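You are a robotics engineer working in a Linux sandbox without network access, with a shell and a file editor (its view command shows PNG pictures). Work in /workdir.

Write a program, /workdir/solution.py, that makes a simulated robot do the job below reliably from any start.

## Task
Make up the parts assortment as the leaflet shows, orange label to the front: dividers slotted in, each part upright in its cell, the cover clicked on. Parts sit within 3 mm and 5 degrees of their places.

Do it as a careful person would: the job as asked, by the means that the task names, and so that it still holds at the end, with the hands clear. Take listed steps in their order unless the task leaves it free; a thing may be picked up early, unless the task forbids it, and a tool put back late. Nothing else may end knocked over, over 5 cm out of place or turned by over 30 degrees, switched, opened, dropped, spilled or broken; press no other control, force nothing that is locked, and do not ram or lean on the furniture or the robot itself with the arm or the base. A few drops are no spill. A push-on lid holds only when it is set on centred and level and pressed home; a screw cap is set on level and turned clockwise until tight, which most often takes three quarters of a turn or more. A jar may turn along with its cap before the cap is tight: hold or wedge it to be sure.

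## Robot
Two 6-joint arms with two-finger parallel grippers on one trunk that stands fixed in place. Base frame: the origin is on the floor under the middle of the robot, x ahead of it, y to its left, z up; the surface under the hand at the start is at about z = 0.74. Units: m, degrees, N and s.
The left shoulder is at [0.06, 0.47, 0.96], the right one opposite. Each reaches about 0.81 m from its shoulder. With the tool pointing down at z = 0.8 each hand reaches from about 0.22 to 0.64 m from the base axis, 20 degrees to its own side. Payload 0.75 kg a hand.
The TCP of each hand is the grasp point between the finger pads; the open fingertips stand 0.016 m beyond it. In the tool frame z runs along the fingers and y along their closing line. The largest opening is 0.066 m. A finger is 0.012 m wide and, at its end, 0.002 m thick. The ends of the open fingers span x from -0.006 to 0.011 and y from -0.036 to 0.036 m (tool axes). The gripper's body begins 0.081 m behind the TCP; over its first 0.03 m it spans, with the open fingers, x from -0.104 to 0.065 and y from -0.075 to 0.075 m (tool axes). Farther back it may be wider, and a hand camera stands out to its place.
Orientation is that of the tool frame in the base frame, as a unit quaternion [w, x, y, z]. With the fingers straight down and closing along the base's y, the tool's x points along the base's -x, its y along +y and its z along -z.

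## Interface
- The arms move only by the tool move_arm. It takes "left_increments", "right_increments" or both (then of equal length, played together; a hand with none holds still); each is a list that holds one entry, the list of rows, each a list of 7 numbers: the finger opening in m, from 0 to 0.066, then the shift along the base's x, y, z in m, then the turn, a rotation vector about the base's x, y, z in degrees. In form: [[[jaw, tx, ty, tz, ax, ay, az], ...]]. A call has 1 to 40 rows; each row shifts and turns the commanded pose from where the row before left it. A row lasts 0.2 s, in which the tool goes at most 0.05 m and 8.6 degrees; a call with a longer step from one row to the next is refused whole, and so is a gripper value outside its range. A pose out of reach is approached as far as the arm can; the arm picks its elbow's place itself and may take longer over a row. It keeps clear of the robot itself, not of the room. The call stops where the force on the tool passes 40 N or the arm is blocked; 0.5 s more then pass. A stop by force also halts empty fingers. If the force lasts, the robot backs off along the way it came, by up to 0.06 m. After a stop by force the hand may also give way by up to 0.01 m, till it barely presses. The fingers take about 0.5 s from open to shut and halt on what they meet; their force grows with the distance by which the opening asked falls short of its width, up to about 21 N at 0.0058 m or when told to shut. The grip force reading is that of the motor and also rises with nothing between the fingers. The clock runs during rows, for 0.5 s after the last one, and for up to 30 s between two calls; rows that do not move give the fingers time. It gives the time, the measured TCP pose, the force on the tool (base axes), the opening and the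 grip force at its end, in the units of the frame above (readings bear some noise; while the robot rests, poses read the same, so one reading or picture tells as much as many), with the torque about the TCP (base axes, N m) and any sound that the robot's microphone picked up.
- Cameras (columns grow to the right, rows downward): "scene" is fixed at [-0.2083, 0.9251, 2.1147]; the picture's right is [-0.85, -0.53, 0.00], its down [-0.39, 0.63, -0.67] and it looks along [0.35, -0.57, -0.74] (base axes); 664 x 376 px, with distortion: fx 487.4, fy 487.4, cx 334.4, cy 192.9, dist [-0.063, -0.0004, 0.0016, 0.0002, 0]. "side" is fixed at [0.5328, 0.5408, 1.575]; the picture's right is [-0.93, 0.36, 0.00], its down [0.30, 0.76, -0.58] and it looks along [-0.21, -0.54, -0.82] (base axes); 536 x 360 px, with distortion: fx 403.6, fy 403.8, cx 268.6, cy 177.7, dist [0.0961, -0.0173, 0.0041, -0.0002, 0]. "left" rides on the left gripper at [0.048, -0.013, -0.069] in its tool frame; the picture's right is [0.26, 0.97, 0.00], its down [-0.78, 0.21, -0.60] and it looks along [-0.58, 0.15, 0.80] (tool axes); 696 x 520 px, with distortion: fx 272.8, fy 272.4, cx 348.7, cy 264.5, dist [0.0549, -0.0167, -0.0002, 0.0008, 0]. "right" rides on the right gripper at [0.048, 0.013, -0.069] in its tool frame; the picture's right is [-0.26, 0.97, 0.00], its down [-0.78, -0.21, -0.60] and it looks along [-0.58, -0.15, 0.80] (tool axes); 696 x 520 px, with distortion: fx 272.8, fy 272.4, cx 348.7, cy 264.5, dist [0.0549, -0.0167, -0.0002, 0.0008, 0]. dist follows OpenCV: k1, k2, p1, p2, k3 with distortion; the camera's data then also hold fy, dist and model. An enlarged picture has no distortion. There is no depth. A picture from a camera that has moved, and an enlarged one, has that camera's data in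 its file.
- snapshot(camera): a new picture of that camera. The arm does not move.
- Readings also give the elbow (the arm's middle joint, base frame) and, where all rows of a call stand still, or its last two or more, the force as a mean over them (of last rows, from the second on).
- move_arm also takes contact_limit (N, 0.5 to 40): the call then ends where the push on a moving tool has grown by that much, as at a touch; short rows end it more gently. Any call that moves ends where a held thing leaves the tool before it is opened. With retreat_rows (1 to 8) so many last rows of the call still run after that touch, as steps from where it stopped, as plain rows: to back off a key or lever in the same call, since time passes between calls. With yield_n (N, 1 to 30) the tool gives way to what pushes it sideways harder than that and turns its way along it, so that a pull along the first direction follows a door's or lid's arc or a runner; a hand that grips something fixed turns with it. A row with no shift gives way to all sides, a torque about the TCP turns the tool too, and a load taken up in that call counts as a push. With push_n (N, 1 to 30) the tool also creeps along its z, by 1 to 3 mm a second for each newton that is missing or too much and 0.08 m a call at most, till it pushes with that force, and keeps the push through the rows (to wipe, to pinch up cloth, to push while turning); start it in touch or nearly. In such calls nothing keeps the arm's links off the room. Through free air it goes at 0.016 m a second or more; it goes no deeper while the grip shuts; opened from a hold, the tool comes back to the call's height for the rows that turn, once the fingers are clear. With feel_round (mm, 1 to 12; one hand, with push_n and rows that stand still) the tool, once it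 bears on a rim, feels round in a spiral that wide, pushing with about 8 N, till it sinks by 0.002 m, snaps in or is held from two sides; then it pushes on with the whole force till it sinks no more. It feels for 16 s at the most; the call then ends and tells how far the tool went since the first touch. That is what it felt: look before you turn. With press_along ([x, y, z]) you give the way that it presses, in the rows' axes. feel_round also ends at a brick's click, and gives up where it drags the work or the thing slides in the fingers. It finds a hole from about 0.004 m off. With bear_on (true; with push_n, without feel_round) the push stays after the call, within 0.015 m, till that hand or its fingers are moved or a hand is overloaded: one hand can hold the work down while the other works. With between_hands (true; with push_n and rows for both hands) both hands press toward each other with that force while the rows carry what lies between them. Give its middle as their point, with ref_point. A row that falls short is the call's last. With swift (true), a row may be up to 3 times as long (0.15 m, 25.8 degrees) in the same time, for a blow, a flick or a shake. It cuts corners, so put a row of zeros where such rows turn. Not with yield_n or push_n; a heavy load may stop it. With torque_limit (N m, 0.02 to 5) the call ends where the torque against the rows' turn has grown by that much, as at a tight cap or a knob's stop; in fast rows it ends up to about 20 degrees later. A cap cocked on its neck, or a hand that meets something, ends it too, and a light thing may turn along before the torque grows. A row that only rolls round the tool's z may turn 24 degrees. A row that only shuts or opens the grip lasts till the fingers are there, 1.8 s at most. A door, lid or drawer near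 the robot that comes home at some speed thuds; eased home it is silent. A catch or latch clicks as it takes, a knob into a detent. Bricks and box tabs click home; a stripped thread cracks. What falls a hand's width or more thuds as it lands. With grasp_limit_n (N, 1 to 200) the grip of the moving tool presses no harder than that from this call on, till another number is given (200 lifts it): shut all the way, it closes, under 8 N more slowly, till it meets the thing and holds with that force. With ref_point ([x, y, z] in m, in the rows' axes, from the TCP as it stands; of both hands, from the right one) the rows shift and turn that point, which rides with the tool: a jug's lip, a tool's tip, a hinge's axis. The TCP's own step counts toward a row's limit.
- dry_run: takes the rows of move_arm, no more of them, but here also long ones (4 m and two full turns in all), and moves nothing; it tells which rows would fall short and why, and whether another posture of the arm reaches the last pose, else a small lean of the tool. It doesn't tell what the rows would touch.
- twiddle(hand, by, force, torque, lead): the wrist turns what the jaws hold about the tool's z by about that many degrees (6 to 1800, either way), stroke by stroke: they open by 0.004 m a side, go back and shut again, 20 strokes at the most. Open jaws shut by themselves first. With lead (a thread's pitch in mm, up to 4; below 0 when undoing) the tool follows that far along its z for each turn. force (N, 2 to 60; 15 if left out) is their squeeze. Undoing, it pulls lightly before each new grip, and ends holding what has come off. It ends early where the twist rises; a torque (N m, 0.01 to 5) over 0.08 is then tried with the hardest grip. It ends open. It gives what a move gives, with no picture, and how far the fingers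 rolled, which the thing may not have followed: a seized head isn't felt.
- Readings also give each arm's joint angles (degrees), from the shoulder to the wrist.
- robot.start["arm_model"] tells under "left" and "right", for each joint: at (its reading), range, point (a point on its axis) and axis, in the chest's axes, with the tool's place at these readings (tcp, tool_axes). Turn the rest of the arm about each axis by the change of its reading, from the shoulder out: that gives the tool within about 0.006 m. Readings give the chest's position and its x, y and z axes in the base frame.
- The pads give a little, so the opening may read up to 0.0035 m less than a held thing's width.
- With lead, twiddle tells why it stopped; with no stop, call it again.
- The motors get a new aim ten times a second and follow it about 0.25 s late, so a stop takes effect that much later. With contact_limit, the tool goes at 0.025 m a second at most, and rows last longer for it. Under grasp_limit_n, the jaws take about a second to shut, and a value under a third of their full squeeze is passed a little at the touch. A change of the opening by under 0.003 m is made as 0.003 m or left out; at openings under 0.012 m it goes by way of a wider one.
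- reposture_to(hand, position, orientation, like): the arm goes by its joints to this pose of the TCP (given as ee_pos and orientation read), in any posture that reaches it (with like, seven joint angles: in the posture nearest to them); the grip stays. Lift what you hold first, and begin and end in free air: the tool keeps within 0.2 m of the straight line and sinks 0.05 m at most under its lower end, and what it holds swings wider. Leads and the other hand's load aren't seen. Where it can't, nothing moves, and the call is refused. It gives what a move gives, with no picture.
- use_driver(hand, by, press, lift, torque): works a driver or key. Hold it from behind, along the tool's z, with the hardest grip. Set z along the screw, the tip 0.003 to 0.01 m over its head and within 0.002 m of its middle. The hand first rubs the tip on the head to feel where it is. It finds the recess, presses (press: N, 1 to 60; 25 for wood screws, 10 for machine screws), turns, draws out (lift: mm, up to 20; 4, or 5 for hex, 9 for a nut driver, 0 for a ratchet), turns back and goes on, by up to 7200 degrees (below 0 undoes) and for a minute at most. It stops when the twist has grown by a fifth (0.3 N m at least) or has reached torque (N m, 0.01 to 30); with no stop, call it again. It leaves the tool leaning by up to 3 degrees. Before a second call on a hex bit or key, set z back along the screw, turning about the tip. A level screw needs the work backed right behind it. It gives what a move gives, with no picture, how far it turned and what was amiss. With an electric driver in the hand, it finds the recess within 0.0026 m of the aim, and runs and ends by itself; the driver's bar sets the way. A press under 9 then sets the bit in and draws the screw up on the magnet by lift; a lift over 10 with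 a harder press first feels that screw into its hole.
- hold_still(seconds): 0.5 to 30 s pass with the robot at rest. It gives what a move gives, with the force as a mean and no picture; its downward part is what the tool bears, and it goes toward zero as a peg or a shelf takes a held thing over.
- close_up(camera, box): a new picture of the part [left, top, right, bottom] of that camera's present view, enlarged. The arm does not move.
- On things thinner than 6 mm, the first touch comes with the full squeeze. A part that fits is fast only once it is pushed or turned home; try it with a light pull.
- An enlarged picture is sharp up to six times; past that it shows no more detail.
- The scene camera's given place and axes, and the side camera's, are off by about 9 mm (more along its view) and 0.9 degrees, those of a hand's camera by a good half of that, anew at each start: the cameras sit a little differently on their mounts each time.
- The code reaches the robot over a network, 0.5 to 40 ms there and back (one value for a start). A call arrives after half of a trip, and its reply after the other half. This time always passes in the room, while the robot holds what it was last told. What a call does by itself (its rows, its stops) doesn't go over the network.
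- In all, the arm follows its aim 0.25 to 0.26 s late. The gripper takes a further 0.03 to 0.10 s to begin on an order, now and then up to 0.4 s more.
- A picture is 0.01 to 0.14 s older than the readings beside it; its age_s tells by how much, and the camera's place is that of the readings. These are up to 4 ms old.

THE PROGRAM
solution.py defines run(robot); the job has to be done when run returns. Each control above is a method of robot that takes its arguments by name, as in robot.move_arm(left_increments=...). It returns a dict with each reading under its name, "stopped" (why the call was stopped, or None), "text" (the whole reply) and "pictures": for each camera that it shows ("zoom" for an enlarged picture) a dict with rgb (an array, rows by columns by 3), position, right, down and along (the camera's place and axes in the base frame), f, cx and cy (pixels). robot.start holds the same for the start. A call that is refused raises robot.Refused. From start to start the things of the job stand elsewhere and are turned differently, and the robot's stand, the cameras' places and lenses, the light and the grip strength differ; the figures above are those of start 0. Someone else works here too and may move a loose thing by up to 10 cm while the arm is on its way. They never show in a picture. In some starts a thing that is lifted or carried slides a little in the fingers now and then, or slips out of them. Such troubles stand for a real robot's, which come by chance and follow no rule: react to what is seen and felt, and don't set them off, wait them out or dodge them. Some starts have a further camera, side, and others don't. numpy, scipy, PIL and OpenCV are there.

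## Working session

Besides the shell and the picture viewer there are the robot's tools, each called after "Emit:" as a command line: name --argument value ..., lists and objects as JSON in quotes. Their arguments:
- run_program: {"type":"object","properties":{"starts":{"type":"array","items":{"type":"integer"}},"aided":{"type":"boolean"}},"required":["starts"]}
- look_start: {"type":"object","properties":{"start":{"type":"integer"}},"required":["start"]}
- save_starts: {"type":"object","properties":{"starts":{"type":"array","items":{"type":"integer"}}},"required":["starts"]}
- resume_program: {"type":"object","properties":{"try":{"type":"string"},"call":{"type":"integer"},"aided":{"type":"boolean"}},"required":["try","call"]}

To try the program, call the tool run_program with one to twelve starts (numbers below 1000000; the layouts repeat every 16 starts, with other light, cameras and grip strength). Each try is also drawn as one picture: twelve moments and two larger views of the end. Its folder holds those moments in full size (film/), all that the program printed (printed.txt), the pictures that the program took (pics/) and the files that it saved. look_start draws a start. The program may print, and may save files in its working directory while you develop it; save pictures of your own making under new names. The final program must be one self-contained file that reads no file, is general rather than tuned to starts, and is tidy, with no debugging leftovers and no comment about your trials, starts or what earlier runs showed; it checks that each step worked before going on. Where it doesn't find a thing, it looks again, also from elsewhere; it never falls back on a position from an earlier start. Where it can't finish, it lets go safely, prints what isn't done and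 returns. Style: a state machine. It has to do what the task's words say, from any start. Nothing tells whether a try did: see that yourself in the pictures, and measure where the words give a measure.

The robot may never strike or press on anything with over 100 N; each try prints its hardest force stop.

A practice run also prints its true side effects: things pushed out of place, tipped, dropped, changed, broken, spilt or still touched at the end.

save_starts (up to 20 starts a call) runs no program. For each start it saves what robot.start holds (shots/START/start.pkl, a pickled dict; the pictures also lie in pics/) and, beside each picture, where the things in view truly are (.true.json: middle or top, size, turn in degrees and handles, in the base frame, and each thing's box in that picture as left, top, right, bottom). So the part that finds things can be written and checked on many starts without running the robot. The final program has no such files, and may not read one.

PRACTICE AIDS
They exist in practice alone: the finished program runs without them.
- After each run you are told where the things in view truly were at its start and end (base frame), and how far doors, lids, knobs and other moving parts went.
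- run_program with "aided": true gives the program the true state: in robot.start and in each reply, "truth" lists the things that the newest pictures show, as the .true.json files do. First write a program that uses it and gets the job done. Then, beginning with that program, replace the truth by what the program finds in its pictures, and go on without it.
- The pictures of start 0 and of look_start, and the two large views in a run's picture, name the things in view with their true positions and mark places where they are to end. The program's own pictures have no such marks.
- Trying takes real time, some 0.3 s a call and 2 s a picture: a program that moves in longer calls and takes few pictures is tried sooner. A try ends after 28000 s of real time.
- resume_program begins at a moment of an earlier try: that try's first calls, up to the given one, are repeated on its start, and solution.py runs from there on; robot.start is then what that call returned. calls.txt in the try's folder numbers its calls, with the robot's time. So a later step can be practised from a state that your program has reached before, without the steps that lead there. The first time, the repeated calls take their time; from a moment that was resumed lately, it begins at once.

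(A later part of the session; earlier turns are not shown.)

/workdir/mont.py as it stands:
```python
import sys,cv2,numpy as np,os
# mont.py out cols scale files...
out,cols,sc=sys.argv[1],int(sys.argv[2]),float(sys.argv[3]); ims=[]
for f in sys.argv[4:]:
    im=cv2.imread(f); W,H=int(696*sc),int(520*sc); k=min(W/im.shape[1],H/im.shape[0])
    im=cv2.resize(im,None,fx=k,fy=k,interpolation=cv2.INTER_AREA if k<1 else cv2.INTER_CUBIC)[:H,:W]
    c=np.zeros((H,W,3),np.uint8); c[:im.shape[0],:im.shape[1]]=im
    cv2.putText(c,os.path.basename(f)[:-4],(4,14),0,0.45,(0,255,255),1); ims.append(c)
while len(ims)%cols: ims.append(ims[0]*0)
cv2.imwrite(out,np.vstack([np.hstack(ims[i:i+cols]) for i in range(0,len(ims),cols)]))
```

Emit:
run_program --starts '[55,59,63,64,65,66,67,68,69,70,71,72]'

```text
start 55: the program ran to its end; ended at 339 s after 221 calls; force stops 0; side effects: none; picture: runs/041_start55/film.png
truly, at the start (base frame, m): grey assortment case middle [0.545, 0.048, 0.752], turned -90.0 degrees; long white divider middle [0.391, -0.223, 0.754], turned -86.0 degrees; long white divider middle [0.424, -0.221, 0.754], turned -86.0 degrees; short orange divider middle [0.456, -0.219, 0.754], turned -86.0 degrees; short orange divider middle [0.489, -0.217, 0.754], turned -86.0 degrees; silver capacitor middle [0.745, 0.364, 0.763], turned -167.0 degrees; red wire spool middle [0.533, 0.354, 0.758], turned 142.0 degrees; yellow transformer middle [0.568, 0.195, 0.759], turned 143.0 degrees; green pilot lamp middle [0.505, 0.287, 0.761], turned 154.0 degrees; copper choke middle [0.393, -0.084, 0.758], turned -32.0 degrees; pink capacitor middle [0.348, 0.077, 0.761], turned -39.0 degrees; gold heat sink middle [0.399, 0.364, 0.757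], turned 89.0 degrees; cream rheostat middle [0.386, 0.236, 0.763], turned 43.0 degrees; fluted black knob middle [0.648, 0.393, 0.757], turned -162.0 degrees; clear cover middle [0.64, -0.248, 0.775], turned -156.0 degrees; divider stand middle [0.44, -0.22, 0.745], turned -86.0 degrees
truly, at the end (base frame, m): grey assortment case middle [0.394, -0.002, 0.752], turned -89.0 degrees; long white divider middle [0.42, -0.001, 0.754], turned -90.0 degrees; long white divider middle [0.421, -0.222, 0.754], turned -87.0 degrees; short orange divider middle [0.454, -0.22, 0.754], turned -87.0 degrees; short orange divider middle [0.487, -0.218, 0.754], turned -87.0 degrees; silver capacitor middle [0.745, 0.364, 0.763], turned -167.0 degrees; red wire spool middle [0.533, 0.354, 0.758], turned 142.0 degrees; yellow transformer middle [0.568, 0.195, 0.759], turned 143.0 degrees; green pilot lamp middle [0.505, 0.287, 0.761], turned 154.0 degrees; copper choke middle [0.358, 0.159, 0.758], turned -76.0 degrees; pink capacitor middle [0.458, 0.459, 0.761], turned 60.0 degrees; gold heat sink middle [0.399, 0.364, 0.757], turned 89.0 degrees; cream rheostat middle [0.386, 0.236, 0.763], turned 43.0 degrees; fluted black knob middle [0.648, 0.393, 0.757], turned -162.0 degrees; clear cover middle [0.64, -0.248, 0.775], turned -156.0 degrees; divider stand middle [0.437, -0.221, 0.745], turned -87.0 degrees
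Stopped because not found: white divider.
Not done: white divider, white divider, orange divider, orange divider, yellow transformer, red spool, silver capacitor, pink capacitor, copper choke, green lamp, gold heat sink, cream rheostat, black knob, cover

start 59: the program ran to its end; ended at 978 s after 667 calls; force stops 0; side effects: none; picture: runs/041_start59/film.png
truly, at the start (base frame, m): grey assortment case middle [0.475, 0.03, 0.752], turned -90.0 degrees; long white divider middle [0.333, -0.237, 0.754], turned -61.0 degrees; long white divider middle [0.362, -0.221, 0.754], turned -61.0 degrees; short orange divider middle [0.391, -0.206, 0.754], turned -61.0 degrees; short orange divider middle [0.42, -0.19, 0.754], turned -61.0 degrees; silver capacitor middle [0.341, 0.21, 0.763], turned -71.0 degrees; red wire spool middle [0.44, 0.316, 0.758], turned -60.0 degrees; yellow transformer middle [0.384, 0.488, 0.759], turned -16.0 degrees; green pilot lamp middle [0.614, 0.305, 0.761], turned -47.0 degrees; copper choke middle [0.479, 0.197, 0.758], turned -99.0 degrees; pink capacitor middle [0.326, 0.004, 0.761], turned 74.0 degrees; gold heat sink middle [0.455, 0.4, 0.757], turned 19.0 degrees; cream rheostat middle [0.616, 0.141, 0.763], turned 43.0 degrees; fluted black knob middle [0.612, -0.013, 0.757], turned 83.0 degrees; clear cover middle [0.588, -0.25, 0.775], turned -75.0 degrees; divider stand middle [0.376, -0.214, 0.745], turned -61.0 degrees
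truly, at the end (base frame, m): grey assortment case middle [0.339, -0.005, 0.752], turned -89.0 degrees; long white divider middle [0.364, -0.004, 0.754], turned -89.0 degrees; long white divider middle [0.313, -0.006, 0.754], turned -89.0 degrees; short orange divider middle [0.339, -0.033, 0.754], turned -179.0 degrees; short orange divider middle [0.338, 0.022, 0.754], turned -179.0 degrees; silver capacitor middle [0.387, 0.052, 0.767], turned -89.0 degrees; red wire spool middle [0.388, -0.004, 0.762], turned -71.0 degrees; yellow transformer middle [0.39, -0.059, 0.763], turned -88.0 degrees; green pilot lamp middle [0.337, 0.05, 0.765], turned -63.0 degrees; copper choke middle [0.338, -0.004, 0.762], turned -84.0 degrees; pink capacitor middle [0.339, -0.06, 0.765], turned 91.0 degrees; gold heat sink middle [0.285, 0.048, 0.761], turned 91.0 degrees; cream rheostat middle [0.287, -0.006, 0.767], turned -59.0 degrees; fluted black knob middle [0.289, -0.063, 0.761], turned 146.0 degrees; clear cover middle [0.339, -0.005, 0.788], turned -89.0 degrees; divider stand middle [0.369, -0.218, 0.745], turned -61.0 degrees
The assortment is made up.

start 63: the program ran to its end; ended at 893 s after 578 calls; force stops 0; side effects: none; picture: runs/041_start63/film.png
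truly, at the start (base frame, m): grey assortment case middle [0.448, -0.135, 0.752], turned -170.0 degrees; long white divider middle [0.332, -0.419, 0.754], turned -76.0 degrees; long white divider middle [0.364, -0.411, 0.754], turned -76.0 degrees; short orange divider middle [0.396, -0.403, 0.754], turned -76.0 degrees; short orange divider middle [0.428, -0.395, 0.754], turned -76.0 degrees; silver capacitor middle [0.513, 0.249, 0.763], turned -102.0 degrees; red wire spool middle [0.625, 0.268, 0.758], turned 103.0 degrees; yellow transformer middle [0.632, 0.034, 0.759], turned 82.0 degrees; green pilot lamp middle [0.699, 0.172, 0.761], turned -13.0 degrees; copper choke middle [0.634, -0.132, 0.758], turned 102.0 degrees; pink capacitor middle [0.586, 0.096, 0.761], turned -21.0 degrees; gold heat sink middle [0.389, 0.125, 0.757], turned 83.0 degrees; cream rheostat middle [0.528, 0.008, 0.763], turned -113.0 degrees; fluted black knob middle [0.309, 0.034, 0.757], turned 18.0 degrees; clear cover middle [0.581, -0.383, 0.775], turned -81.0 degrees; divider stand middle [0.38, -0.407, 0.745], turned -76.0 degrees
truly, at the end (base frame, m): grey assortment case middle [0.341, -0.014, 0.752], turned -91.0 degrees; long white divider middle [0.367, -0.015, 0.754], turned -92.0 degrees; long white divider middle [0.315, -0.014, 0.754], turned 89.0 degrees; short orange divider middle [0.34, -0.042, 0.754], turned -1.0 degrees; short orange divider middle [0.342, 0.013, 0.754], turned -1.0 degrees; silver capacitor middle [0.393, 0.04, 0.767], turned -91.0 degrees; red wire spool middle [0.393, -0.016, 0.762], turned 78.0 degrees; yellow transformer middle [0.391, -0.07, 0.763], turned 88.0 degrees; green pilot lamp middle [0.343, 0.041, 0.765], turned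 29.0 degrees; copper choke middle [0.341, -0.013, 0.762], turned 84.0 degrees; pink capacitor middle [0.339, -0.069, 0.765], turned -92.0 degrees; gold heat sink middle [0.29, 0.042, 0.761], turned 89.0 degrees; cream rheostat middle [0.291, -0.012, 0.767], turned 155.0 degrees; fluted black knob middle [0.289, -0.068, 0.761], turned 17.0 degrees; clear cover middle [0.341, -0.014, 0.788], turned 89.0 degrees; divider stand middle [0.378, -0.407, 0.745], turned -76.0 degrees
The assortment is made up.

start 64: the program ran to its end; ended at 980 s after 660 calls; force stops 0; side effects: none; picture: runs/041_start64/film.png
truly, at the start (base frame, m): grey assortment case middle [0.47, -0.013, 0.752], turned -99.0 degrees; long white divider middle [0.288, -0.311, 0.754], turned -78.0 degrees; long white divider middle [0.32, -0.305, 0.754], turned -78.0 degrees; short orange divider middle [0.352, -0.298, 0.754], turned -78.0 degrees; short orange divider middle [0.385, -0.291, 0.754], turned -78.0 degrees; silver capacitor middle [0.556, 0.236, 0.763], turned -10.0 degrees; red wire spool middle [0.304, 0.202, 0.758], turned -180.0 degrees; yellow transformer middle [0.317, -0.09, 0.759], turned 137.0 degrees; green pilot lamp middle [0.659, 0.236, 0.761], turned -3.0 degrees; copper choke middle [0.336, -0.175, 0.758], turned -39.0 degrees; pink capacitor middle [0.456, 0.279, 0.761], turned 85.0 degrees; gold heat sink middle [0.387, 0.206, 0.757], turned 107.0 degrees; cream rheostat middle [0.618, -0.088, 0.763], turned -10.0 degrees; fluted black knob middle [0.385, 0.133, 0.757], turned 127.0 degrees; clear cover middle [0.559, -0.349, 0.775], turned -92.0 degrees; divider stand middle [0.336, -0.301, 0.745], turned -78.0 degrees
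truly, at the end (base frame, m): grey assortment case middle [0.341, -0.004, 0.752], turned -91.0 degrees; long white divider middle [0.366, -0.004, 0.754], turned -91.0 degrees; long white divider middle [0.315, -0.004, 0.754], turned -91.0 degrees; short orange divider middle [0.341, -0.032, 0.754], turned 180.0 degrees; short orange divider middle [0.341, 0.023, 0.754], turned 179.0 degrees; silver capacitor middle [0.392, 0.051, 0.767], turned -91.0 degrees; red wire spool middle [0.392, -0.006, 0.762], turned -138.0 degrees; yellow transformer middle [0.39, -0.059, 0.763], turned 89.0 degrees; green pilot lamp middle [0.341, 0.051, 0.765], turned 53.0 degrees; copper choke middle [0.34, -0.005, 0.762], turned -38.0 degrees; pink capacitor middle [0.339, -0.059, 0.765], turned 89.0 degrees; gold heat sink middle [0.289, 0.052, 0.761], turned 89.0 degrees; cream rheostat middle [0.29, -0.003, 0.767], turned 97.0 degrees; fluted black knob middle [0.288, -0.059, 0.761], turned 174.0 degrees; clear cover middle [0.341, -0.004, 0.788], turned -91.0 degrees; divider stand middle [0.33, -0.303, 0.745], turned -79.0 degrees
The assortment is made up.

start 65: the program ran to its end; ended at 926 s after 644 calls; force stops 0; side effects: none; picture: runs/041_start65/film.png
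truly, at the start (base frame, m): grey assortment case middle [0.467, -0.037, 0.752], turned 1.0 degrees; long white divider middle [0.296, -0.284, 0.754], turned -81.0 degrees; long white divider middle [0.328, -0.278, 0.754], turned -81.0 degrees; short orange divider middle [0.361, -0.273, 0.754], turned -81.0 degrees; short orange divider middle [0.393, -0.268, 0.754], turned -81.0 degrees; silver capacitor middle [0.348, 0.255, 0.763], turned 11.0 degrees; red wire spool middle [0.605, 0.111, 0.758], turned -112.0 degrees; yellow transformer middle [0.327, -0.106, 0.759], turned 63.0 degrees; green pilot lamp middle [0.367, 0.378, 0.761], turned -42.0 degrees; copper choke middle [0.629, -0.085, 0.758], turned -46.0 degrees; pink capacitor middle [0.306, -0.007, 0.761], turned 106.0 degrees; gold heat sink middle [0.477, 0.287, 0.757], turned 28.0 degrees; cream rheostat middle [0.561, 0.226, 0.763], turned 34.0 degrees; fluted black knob middle [0.416, 0.089, 0.757], turned 96.0 degrees; clear cover middle [0.556, -0.284, 0.775], turned -95.0 degrees; divider stand middle [0.344, -0.276, 0.745], turned -81.0 degrees
truly, at the end (base frame, m): grey assortment case middle [0.347, 0.023, 0.752], turned -91.0 degrees; long white divider middle [0.373, 0.023, 0.754], turned -91.0 degrees; long white divider middle [0.322, 0.023, 0.754], turned -91.0 degrees; short orange divider middle [0.347, -0.005, 0.754], turned 179.0 degrees; short orange divider middle [0.348, 0.05, 0.754], turned 179.0 degrees; silver capacitor middle [0.398, 0.078, 0.767], turned 90.0 degrees; red wire spool middle [0.398, 0.025, 0.762], turned 141.0 degrees; yellow transformer middle [0.397, -0.031, 0.763], turned -90.0 degrees; green pilot lamp middle [0.348, 0.078, 0.765], turned -74.0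 degrees; copper choke middle [0.347, 0.023, 0.762], turned -60.0 degrees; pink capacitor middle [0.347, -0.032, 0.765], turned 89.0 degrees; gold heat sink middle [0.297, 0.079, 0.761], turned 89.0 degrees; cream rheostat middle [0.295, 0.023, 0.767], turned 32.0 degrees; fluted black knob middle [0.295, -0.032, 0.761], turned 110.0 degrees; clear cover middle [0.347, 0.023, 0.788], turned -91.0 degrees; divider stand middle [0.345, -0.276, 0.745], turned -81.0 degrees
The assortment is made up.

start 66: the program ran to its end; ended at 795 s after 556 calls; force stops 0; side effects: none; picture: runs/041_start66/film.png
truly, at the start (base frame, m): grey assortment case middle [0.361, -0.029, 0.752], turned 115.0 degrees; long white divider middle [0.269, -0.294, 0.754], turned -95.0 degrees; long white divider middle [0.302, -0.297, 0.754], turned -95.0 degrees; short orange divider middle [0.334, -0.299, 0.754], turned -95.0 degrees; short orange divider middle [0.367, -0.302, 0.754], turned -95.0 degrees; silver capacitor middle [0.48, 0.301, 0.763], turned 156.0 degrees; red wire spool middle [0.572, -0.033, 0.758], turned 74.0 degrees; yellow transformer middle [0.267, 0.154, 0.759], turned -143.0 degrees; green pilot lamp middle [0.625, 0.244, 0.761], turned -10.0 degrees; copper choke middle [0.457, 0.147, 0.758], turned -130.0 degrees; pink capacitor middle [0.503, 0.229, 0.761], turned 27.0 degrees; gold heat sink middle [0.359, 0.156, 0.757], turned -141.0 degrees; cream rheostat middle [0.256, 0.297, 0.763], turned -168.0 degrees; fluted black knob middle [0.642, 0.345, 0.757], turned 173.0 degrees; clear cover middle [0.489, -0.306, 0.775], turned -85.0 degrees; divider stand middle [0.318, -0.298, 0.745], turned -95.0 degrees
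truly, at the end (base frame, m): grey assortment case middle [0.337, 0.0, 0.752], turned -91.0 degrees; long white divider middle [0.362, 0.0, 0.754], turned -91.0 degrees; long white divider middle [0.311, 0.001, 0.754], turned -91.0 degrees; short orange divider middle [0.336, -0.027, 0.754], turned 180.0 degrees; short orange divider middle [0.336, 0.028, 0.754], turned 179.0 degrees; silver capacitor middle [0.388, 0.055, 0.767], turned 88.0 degrees; red wire spool middle [0.387, -0.001, 0.762], turned 169.0 degrees; yellow transformer middle [0.387, -0.054, 0.763], turned -90.0 degrees; green pilot lamp middle [0.336, 0.056, 0.765], turned -35.0 degrees; copper choke middle [0.337, 0.0, 0.762], turned -128.0 degrees; pink capacitor middle [0.335, -0.054, 0.765], turned 88.0 degrees; gold heat sink middle [0.285, 0.056, 0.761], turned -91.0 degrees; cream rheostat middle [0.284, 0.001, 0.767], turned -33.0 degrees; fluted black knob middle [0.285, -0.054, 0.761], turned -169.0 degrees; clear cover middle [0.337, 0.0, 0.788], turned -91.0 degrees; divider stand middle [0.316, -0.298, 0.745], turned -96.0 degrees
The assortment is made up.

start 67: the program ran to its end; ended at 742 s after 505 calls; force stops 0; side effects: none; picture: runs/041_start67/film.png
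truly, at the start (base frame, m): grey assortment case middle [0.421, -0.034, 0.752], turned -95.0 degrees; long white divider middle [0.29, -0.276, 0.754], turned -76.0 degrees; long white divider middle [0.322, -0.268, 0.754], turned -76.0 degrees; short orange divider middle [0.354, -0.26, 0.754], turned -76.0 degrees; short orange divider middle [0.386, -0.252, 0.754], turned -76.0 degrees; silver capacitor middle [0.381, 0.392, 0.763], turned 3.0 degrees; red wire spool middle [0.578, -0.032, 0.758], turned -172.0 degrees; yellow transformer middle [0.488, 0.132, 0.759], turned 91.0 degrees; green pilot lamp middle [0.328, 0.25, 0.761], turned 145.0 degrees; copper choke middle [0.513, 0.205, 0.758], turned 143.0 degrees; pink capacitor middle [0.596, 0.298, 0.761], turned 21.0 degrees; gold heat sink middle [0.243, 0.169, 0.757], turned -65.0 degrees; cream rheostat middle [0.349, 0.131, 0.763], turned -31.0 degrees; fluted black knob middle [0.588, 0.101, 0.757], turned -110.0 degrees; clear cover middle [0.531, -0.252, 0.775], turned -96.0 degrees; divider stand middle [0.338, -0.264, 0.745], turned -76.0 degrees
truly, at the end (base frame, m): grey assortment case middle [0.34, -0.002, 0.752], turned -91.0 degrees; long white divider middle [0.365, -0.002, 0.754], turned -91.0 degrees; long white divider middle [0.314, -0.002, 0.754], turned -91.0 degrees; short orange divider middle [0.34, -0.029, 0.754], turned 179.0 degrees; short orange divider middle [0.34, 0.026, 0.754], turned 179.0 degrees; silver capacitor middle [0.391, 0.052, 0.767], turned -91.0 degrees; red wire spool middle [0.391, -0.002, 0.762], turned 179.0 degrees; yellow transformer middle [0.39, -0.058, 0.763], turned 90.0 degrees; green pilot lamp middle [0.341, 0.053, 0.765], turned 159.0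 degrees; copper choke middle [0.34, -0.002, 0.762], turned 127.0 degrees; pink capacitor middle [0.34, -0.057, 0.765], turned 89.0 degrees; gold heat sink middle [0.288, 0.053, 0.761], turned 89.0 degrees; cream rheostat middle [0.288, 0.0, 0.767], turned -16.0 degrees; fluted black knob middle [0.288, -0.056, 0.761], turned 145.0 degrees; clear cover middle [0.34, -0.002, 0.788], turned -91.0 degrees; divider stand middle [0.339, -0.264, 0.745], turned -77.0 degrees
The assortment is made up.

start 68: the program ran to its end; ended at 917 s after 650 calls; force stops 0; side effects: none; picture: runs/041_start68/film.png
truly, at the start (base frame, m): grey assortment case middle [0.561, -0.028, 0.752], turned -95.0 degrees; long white divider middle [0.329, -0.282, 0.754], turned -105.0 degrees; long white divider middle [0.36, -0.291, 0.754], turned -105.0 degrees; short orange divider middle [0.392, -0.3, 0.754], turned -105.0 degrees; short orange divider middle [0.424, -0.309, 0.754], turned -105.0 degrees; silver capacitor middle [0.341, 0.046, 0.763], turned 165.0 degrees; red wire spool middle [0.423, -0.055, 0.758], turned -176.0 degrees; yellow transformer middle [0.455, 0.188, 0.759], turned 171.0 degrees; green pilot lamp middle [0.376, 0.381, 0.761], turned 96.0 degrees; copper choke middle [0.304, -0.145, 0.758], turned 133.0 degrees; pink capacitor middle [0.517, 0.128, 0.761], turned -72.0 degrees; gold heat sink middle [0.378, 0.272, 0.757], turned -98.0 degrees; cream rheostat middle [0.492, 0.297, 0.763], turned 97.0 degrees; fluted black knob middle [0.374, 0.135, 0.757], turned -171.0 degrees; clear cover middle [0.546, -0.336, 0.775], turned -90.0 degrees; divider stand middle [0.376, -0.295, 0.745], turned -105.0 degrees
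truly, at the end (base frame, m): grey assortment case middle [0.339, -0.013, 0.752], turned -89.0 degrees; long white divider middle [0.364, -0.013, 0.754], turned -89.0 degrees; long white divider middle [0.314, -0.014, 0.754], turned -89.0 degrees; short orange divider middle [0.339, -0.041, 0.754], turned -179.0 degrees; short orange divider middle [0.339, 0.014, 0.754], turned -179.0 degrees; silver capacitor middle [0.389, 0.041, 0.767], turned 91.0 degrees; red wire spool middle [0.39, -0.013, 0.762], turned 156.0 degrees; yellow transformer middle [0.39, -0.068, 0.763], turned 91.0 degrees; green pilot lamp middle [0.338, 0.043, 0.765], turned -30.0 degrees; copper choke middle [0.339, -0.013, 0.762], turned 119.0 degrees; pink capacitor middle [0.339, -0.069, 0.765], turned -89.0 degrees; gold heat sink middle [0.286, 0.041, 0.761], turned -89.0 degrees; cream rheostat middle [0.287, -0.013, 0.767], turned 79.0 degrees; fluted black knob middle [0.288, -0.069, 0.761], turned -167.0 degrees; clear cover middle [0.339, -0.013, 0.788], turned -90.0 degrees; divider stand middle [0.381, -0.296, 0.745], turned -105.0 degrees
The assortment is made up.

start 69: the program ran to its end; ended at 788 s after 528 calls; force stops 0; side effects: none; picture: runs/041_start69/film.png
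truly, at the start (base frame, m): grey assortment case middle [0.508, 0.024, 0.752], turned -95.0 degrees; long white divider middle [0.284, -0.168, 0.754], turned -97.0 degrees; long white divider middle [0.317, -0.172, 0.754], turned -97.0 degrees; short orange divider middle [0.349, -0.176, 0.754], turned -97.0 degrees; short orange divider middle [0.382, -0.181, 0.754], turned -97.0 degrees; silver capacitor middle [0.319, 0.053, 0.763], turned -175.0 degrees; red wire spool middle [0.295, 0.284, 0.758], turned -126.0 degrees; yellow transformer middle [0.334, 0.166, 0.759], turned 21.0 degrees; green pilot lamp middle [0.388, 0.428, 0.761], turned 176.0 degrees; copper choke middle [0.327, 0.366, 0.758], turned 58.0 degrees; pink capacitor middle [0.375, 0.071, 0.761], turned 74.0 degrees; gold heat sink middle [0.61, 0.379, 0.757], turned 67.0 degrees; cream rheostat middle [0.716, 0.27, 0.763], turned 128.0 degrees; fluted black knob middle [0.624, 0.168, 0.757], turned 150.0 degrees; clear cover middle [0.552, -0.26, 0.775], turned -107.0 degrees; divider stand middle [0.333, -0.174, 0.745], turned -97.0 degrees
truly, at the end (base frame, m): grey assortment case middle [0.34, 0.02, 0.752], turned -88.0 degrees; long white divider middle [0.366, 0.021, 0.754], turned -88.0 degrees; long white divider middle [0.315, 0.02, 0.754], turned -88.0 degrees; short orange divider middle [0.341, -0.007, 0.754], turned -178.0 degrees; short orange divider middle [0.34, 0.048, 0.754], turned -178.0 degrees; silver capacitor middle [0.39, 0.077, 0.767], turned -88.0 degrees; red wire spool middle [0.392, 0.022, 0.762], turned 171.0 degrees; yellow transformer middle [0.393, -0.033, 0.763], turned -88.0 degrees; green pilot lamp middle [0.339, 0.076, 0.765], turned 136.0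 degrees; copper choke middle [0.34, 0.02, 0.762], turned 27.0 degrees; pink capacitor middle [0.342, -0.035, 0.765], turned 92.0 degrees; gold heat sink middle [0.286, 0.074, 0.761], turned 92.0 degrees; cream rheostat middle [0.288, 0.02, 0.767], turned -168.0 degrees; fluted black knob middle [0.29, -0.036, 0.761], turned 179.0 degrees; clear cover middle [0.34, 0.02, 0.788], turned -88.0 degrees; divider stand middle [0.331, -0.174, 0.745], turned -98.0 degrees
The assortment is made up.

start 70: the program ran to its end; ended at 984 s after 683 calls; force stops 0; side effects: none; picture: runs/041_start70/film.png
truly, at the start (base frame, m): grey assortment case middle [0.403, -0.131, 0.752], turned 62.0 degrees; long white divider middle [0.316, -0.371, 0.754], turned -83.0 degrees; long white divider middle [0.348, -0.367, 0.754], turned -83.0 degrees; short orange divider middle [0.381, -0.362, 0.754], turned -83.0 degrees; short orange divider middle [0.414, -0.358, 0.754], turned -83.0 degrees; silver capacitor middle [0.564, 0.003, 0.763], turned 92.0 degrees; red wire spool middle [0.592, -0.189, 0.758], turned -115.0 degrees; yellow transformer middle [0.569, -0.079, 0.759], turned -98.0 degrees; green pilot lamp middle [0.31, 0.255, 0.761], turned -24.0 degrees; copper choke middle [0.491, 0.304, 0.758], turned 120.0 degrees; pink capacitor middle [0.328, 0.184, 0.761], turned -167.0 degrees; gold heat sink middle [0.727, 0.202, 0.757], turned 114.0 degrees; cream rheostat middle [0.3, 0.033, 0.763], turned 134.0 degrees; fluted black knob middle [0.57, 0.153, 0.757], turned 97.0 degrees; clear cover middle [0.547, -0.358, 0.775], turned -92.0 degrees; divider stand middle [0.365, -0.365, 0.745], turned -83.0 degrees
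truly, at the end (base frame, m): grey assortment case middle [0.339, -0.007, 0.752], turned -90.0 degrees; long white divider middle [0.364, -0.007, 0.754], turned -91.0 degrees; long white divider middle [0.313, -0.007, 0.754], turned -91.0 degrees; short orange divider middle [0.338, -0.034, 0.754], turned 180.0 degrees; short orange divider middle [0.339, 0.02, 0.754], turned 180.0 degrees; silver capacitor middle [0.392, 0.048, 0.767], turned 89.0 degrees; red wire spool middle [0.389, -0.008, 0.762], turned -100.0 degrees; yellow transformer middle [0.388, -0.064, 0.763], turned -91.0 degrees; green pilot lamp middle [0.34, 0.048, 0.765], turned -114.0 degrees; copper choke middle [0.339, -0.007, 0.762], turned 90.0 degrees; pink capacitor middle [0.338, -0.062, 0.765], turned -92.0 degrees; gold heat sink middle [0.286, 0.049, 0.761], turned 89.0 degrees; cream rheostat middle [0.288, -0.007, 0.767], turned 59.0 degrees; fluted black knob middle [0.286, -0.062, 0.761], turned 126.0 degrees; clear cover middle [0.339, -0.007, 0.788], turned -90.0 degrees; divider stand middle [0.36, -0.365, 0.745], turned -83.0 degrees
The assortment is made up.

start 71: the program ran to its end; ended at 843 s after 560 calls; force stops 0; side effects: none; picture: runs/041_start71/film.png
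truly, at the start (base frame, m): grey assortment case middle [0.545, 0.048, 0.752], turned -90.0 degrees; long white divider middle [0.391, -0.223, 0.754], turned -86.0 degrees; long white divider middle [0.424, -0.221, 0.754], turned -86.0 degrees; short orange divider middle [0.456, -0.219, 0.754], turned -86.0 degrees; short orange divider middle [0.489, -0.217, 0.754], turned -86.0 degrees; silver capacitor middle [0.745, 0.364, 0.763], turned -167.0 degrees; red wire spool middle [0.533, 0.354, 0.758], turned 142.0 degrees; yellow transformer middle [0.568, 0.195, 0.759], turned 143.0 degrees; green pilot lamp middle [0.505, 0.287, 0.761], turned 154.0 degrees; copper choke middle [0.393, -0.084, 0.758], turned -32.0 degrees; pink capacitor middle [0.348, 0.077, 0.761], turned -39.0 degrees; gold heat sink middle [0.399, 0.364, 0.757], turned 89.0 degrees; cream rheostat middle [0.386, 0.236, 0.763], turned 43.0 degrees; fluted black knob middle [0.648, 0.393, 0.757], turned -162.0 degrees; clear cover middle [0.64, -0.248, 0.775], turned -156.0 degrees; divider stand middle [0.44, -0.22, 0.745], turned -86.0 degrees
truly, at the end (base frame, m): grey assortment case middle [0.394, 0.0, 0.752], turned -90.0 degrees; long white divider middle [0.419, 0.0, 0.754], turned -90.0 degrees; long white divider middle [0.368, 0.0, 0.754], turned -90.0 degrees; short orange divider middle [0.394, -0.027, 0.754], turned -180.0 degrees; short orange divider middle [0.394, 0.028, 0.754], turned -180.0 degrees; silver capacitor middle [0.444, 0.055, 0.767], turned 91.0 degrees; red wire spool middle [0.443, 0.001, 0.762], turned 129.0 degrees; yellow transformer middle [0.444, -0.053, 0.763], turned 90.0 degrees; green pilot lamp middle [0.393, 0.054, 0.765], turned 171.0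 degrees; copper choke middle [0.394, 0.0, 0.762], turned -60.0 degrees; pink capacitor middle [0.392, -0.054, 0.765], turned 91.0 degrees; gold heat sink middle [0.343, 0.055, 0.761], turned 90.0 degrees; cream rheostat middle [0.341, 0.0, 0.767], turned 42.0 degrees; fluted black knob middle [0.342, -0.055, 0.761], turned 164.0 degrees; clear cover middle [0.394, 0.0, 0.788], turned -90.0 degrees; divider stand middle [0.432, -0.222, 0.745], turned -86.0 degrees
The assortment is made up.

start 72: the program ran to its end; ended at 797 s after 544 calls; force stops 0; side effects: none; picture: runs/041_start72/film.png
truly, at the start (base frame, m): grey assortment case middle [0.408, 0.044, 0.752], turned -164.0 degrees; long white divider middle [0.311, -0.247, 0.754], turned -60.0 degrees; long white divider middle [0.339, -0.23, 0.754], turned -60.0 degrees; short orange divider middle [0.368, -0.214, 0.754], turned -60.0 degrees; short orange divider middle [0.397, -0.198, 0.754], turned -60.0 degrees; silver capacitor middle [0.522, 0.373, 0.763], turned -165.0 degrees; red wire spool middle [0.562, 0.084, 0.758], turned -51.0 degrees; yellow transformer middle [0.46, 0.393, 0.759], turned 101.0 degrees; green pilot lamp middle [0.328, 0.466, 0.761], turned 52.0 degrees; copper choke middle [0.601, 0.156, 0.758], turned 102.0 degrees; pink capacitor middle [0.567, 0.238, 0.761], turned 104.0 degrees; gold heat sink middle [0.398, 0.299, 0.757], turned -146.0 degrees; cream rheostat middle [0.605, 0.344, 0.763], turned 144.0 degrees; fluted black knob middle [0.571, -0.012, 0.757], turned 88.0 degrees; clear cover middle [0.542, -0.229, 0.775], turned -84.0 degrees; divider stand middle [0.354, -0.222, 0.745], turned -60.0 degrees
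truly, at the end (base frame, m): grey assortment case middle [0.343, -0.004, 0.752], turned -90.0 degrees; long white divider middle [0.369, -0.004, 0.754], turned -90.0 degrees; long white divider middle [0.318, -0.004, 0.754], turned -90.0 degrees; short orange divider middle [0.343, -0.031, 0.754], turned 180.0 degrees; short orange divider middle [0.344, 0.024, 0.754], turned 180.0 degrees; silver capacitor middle [0.394, 0.052, 0.767], turned 90.0 degrees; red wire spool middle [0.394, -0.003, 0.762], turned -67.0 degrees; yellow transformer middle [0.394, -0.059, 0.763], turned 90.0 degrees; green pilot lamp middle [0.344, 0.051, 0.765], turned 49.0 degrees; copper choke middle [0.344, -0.004, 0.762], turned 101.0 degrees; pink capacitor middle [0.342, -0.06, 0.765], turned 90.0 degrees; gold heat sink middle [0.292, 0.051, 0.761], turned -90.0 degrees; cream rheostat middle [0.292, -0.004, 0.767], turned 107.0 degrees; fluted black knob middle [0.292, -0.06, 0.761], turned 50.0 degrees; clear cover middle [0.343, -0.004, 0.788], turned -90.0 degrees; divider stand middle [0.348, -0.226, 0.745], turned -61.0 degrees
The assortment is made up.
```

```bash
cd /workdir && cp main.py main_v2.py; sed -n '/PICK.*white/,$p' runs/041_start55/log.txt | cut -c1-150 | head -40; ls runs/041_start55/dbg | tail -8
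```

```text
PICK 118 t220 white divider right pitch 14 cost 2.4 (393.3 -222.9 5.1 y-86.1 t0.3) -> (418.2 -0.3 3.1 y-89.1 t0.2)
   fit 121 measure stand e0.78 c0.37 v0.74 n394 OK (441.4 -218.1 0.6 y-86.0 t0.5) d [-1.25  1.33  0.58  0.15  0.49  0.03]
   fit 122 measure white divider e0.86 c0.43 v0.46 n203 OK (392.0 -221.7 5.3 y-86.0 t0.4) d [-0.   -0.15  0.29 -0.13 -0.07 -0.01]
   fit 124 measure white divider e0.78 c0.54 v0.41 n240 OK (392.3 -221.7 5.3 y-86.1 t0.6) d [ 0.3  -0.01  0.07 -0.08  0.17 -0.03]
   settle 124 True [0.3 -0.2 0.9|-0.2]
   jaw 125 0.0 -> 2.3 moved [0.2  0.04 0.04]
   settle 127 True [0.0 0.0 35.0|0.0] [2.7 2.8 4.1|0.1] [0.9 0.2 1.3|-0.2]
 carry 127 t233
   fit 129 measure case e0.78 c0.55 v0.32 n299 OK (393.3 0.3 1.1 y-89.1 t0.3) d [ 0.6   0.92  1.06 -0.12  0.22 -0.01]
 insert 129 t238
   fit 132 measure case e0.77 c0.53 v0.31 n264 OK (393.3 0.4 1.0 y-89.1 t0.3) d [-0.01  0.17  1.04 -0.13  0.22  0.  ]
   fit 133 side_view case e0.80 c0.59 v0.88 n514 OK (392.2 1.9 0.2 y-89.0 t0.7) d [-1.11  1.45 -0.84  0.18 -0.93  0.1 ]
   fit 134 load white divider e0.55 c0.84 v0.92 n277 OK (417.3 0.4 33.9 y-89.6 t0.3) d [-1.06  0.64  0.78  0.46 -0.08 -0.57]
   fit 134 load white divider e0.55 c0.84 v0.92 n276 OK (417.3 0.4 33.9 y-89.6 t0.3) d [-1.07  0.58  0.79  0.48 -0.08 -0.55]
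   settle 135 True [1.2 0.1 -5.5|0.4] [-0.6 -0.5 0.3|0.0]
   line 136 None miss [-1.47 -0.01 -1.94 -0.14  0.2   0.31] F [-5.3, -4.6, 2.9] w 0.0021
   fit 137 measure case e0.76 c0.46 v0.30 n223 OK (394.4 -0.2 1.2 y-89.3 t0.4) d [ 1.07 -0.68  1.16 -0.32  0.26 -0.13]
   fit 138 side_view case e0.79 c0.57 v0.85 n505 OK (393.1 1.3 0.3 y-89.2 t0.7) d [-1.27  1.54 -0.88  0.37 -0.93  0.09]
   fit 139 load white divider e0.50 c0.82 v0.91 n278 OK (420.2 0.6 18.9 y-89.2 t0.6) d [ 0.17  0.12  0.02  0.56 -0.26  0.28]
   fit 139 load white divider e0.50 c0.82 v0.91 n280 OK (420.3 0.6 18.9 y-89.2 t0.6) d [ 0.18  0.1   0.02  0.55 -0.27  0.27]
   over 15.1 miss [ 0.35  0.52 13.86  0.89 -0.5   0.1 ]
   line 140 None miss [-0.79 -0.75 -4.71 -0.03  0.21  0.09] F [-11.2, -13.0, 7.3] w 0.0023
 release 140 t255
   relax 141 moved [-0.15 -0.41  0.16]
   jaw 142 14.3 -> 14.3 moved [0.48 0.11 0.03]
   fit 144 measure case e0.79 c0.55 v0.35 n319 OK (394.4 -0.5 0.5 y-89.3 t0.4) d [ 0.06 -0.25  0.53 -0.22  0.33 -0.06]
   fit 145 measure white divider e0.42 c0.82 v0.53 n198 BAD (420.6 -0.1 5.7 y-89.4 t0.6) d [ 0.64  0.06  1.27 -0.33 -0.05 -0.07]
  CHECK white divider False [ 0.  0.  0.  0.  0. -0.]
 search 145 t262
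   fit 148 measure case e0.88 c0.76 v0.97 n437 OK (395.0 -1.2 0.4 y-89.3 t0.1) d [ 0.52 -0.69  0.41 -0.07  0.04 -0.01]
   fit 149 measure white divider e0.39 c0.92 v0.99 n348 BAD (420.9 -0.5 5.0 y-89.4 t0.3) d [ 0.46  0.4   0.56 -0.24 -0.16 -0.02]
   fit 157 <genexpr> white divider e0.44 c0.85 v1.00 n160 OK (746.7 292.9 0.7 y-4.4 t0.1) d [11.72 12.91  0.74 -0.01  0.05 -4.36]
   fit 161 <genexpr> white divider e0.45 c0.75 v1.00 n154 OK (734.7 313.0 -0.1 y13.3 t0.0) d [-0.34  2.98 -0.08  0.    0.02 -1.72]
   fit 186 <genexpr> white divider e0.45 c0.80 v1.00 n163 OK (736.3 311.5 -0.2 y10.5 t0.0) d [-3.72  6.51 -0.18  0.02 -0.01 -4.51]
   fit 193 <genexpr> white divider e0.51 c0.73 v0.88 n168 OK (291.9 420.8 -0.0 y90.3 t0.0) d [ 1.88 15.77 -0.01 -0.01  0.04  0.34]
   fit 210 <genexpr> white divider e0.45 c0.68 v0.50 n79 OK (780.6 460.8 1.8 y56.4 t0.2) d [ 0.61  5.8   1.79  0.2  -0.13 -3.59]
   fit 211 <genexpr> white divider e0.42 c0.62 v1.00 n188 OK (754.6 333.3 1.7 y50.0 t0.2) d [-25.41  18.3    1.65  -0.1   -0.11 -10.04]
   fit 212 <genexpr> white divider e0.51 c0.75 v0.98 n179 OK (295.8 -411.9 0.2 y90.2 t0.0) d [0.78 3.13 0.18 0.01 0.05 0.25]
 give_up 216 t369
END 218 calls 117 fits 372s real 51s cpu not found: white divider
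149_white.pkl
157_white.jpg
161_white.jpg
186_white.jpg
193_white.jpg
210_white.jpg
211_white.jpg
212_white.jpg
```

```bash
cd /workdir && python3 mont.py my/m.png 2 1 runs/041_start55/dbg/145_white.jpg runs/041_start55/dbg/149_white.jpg
```

```text
(no output)
```

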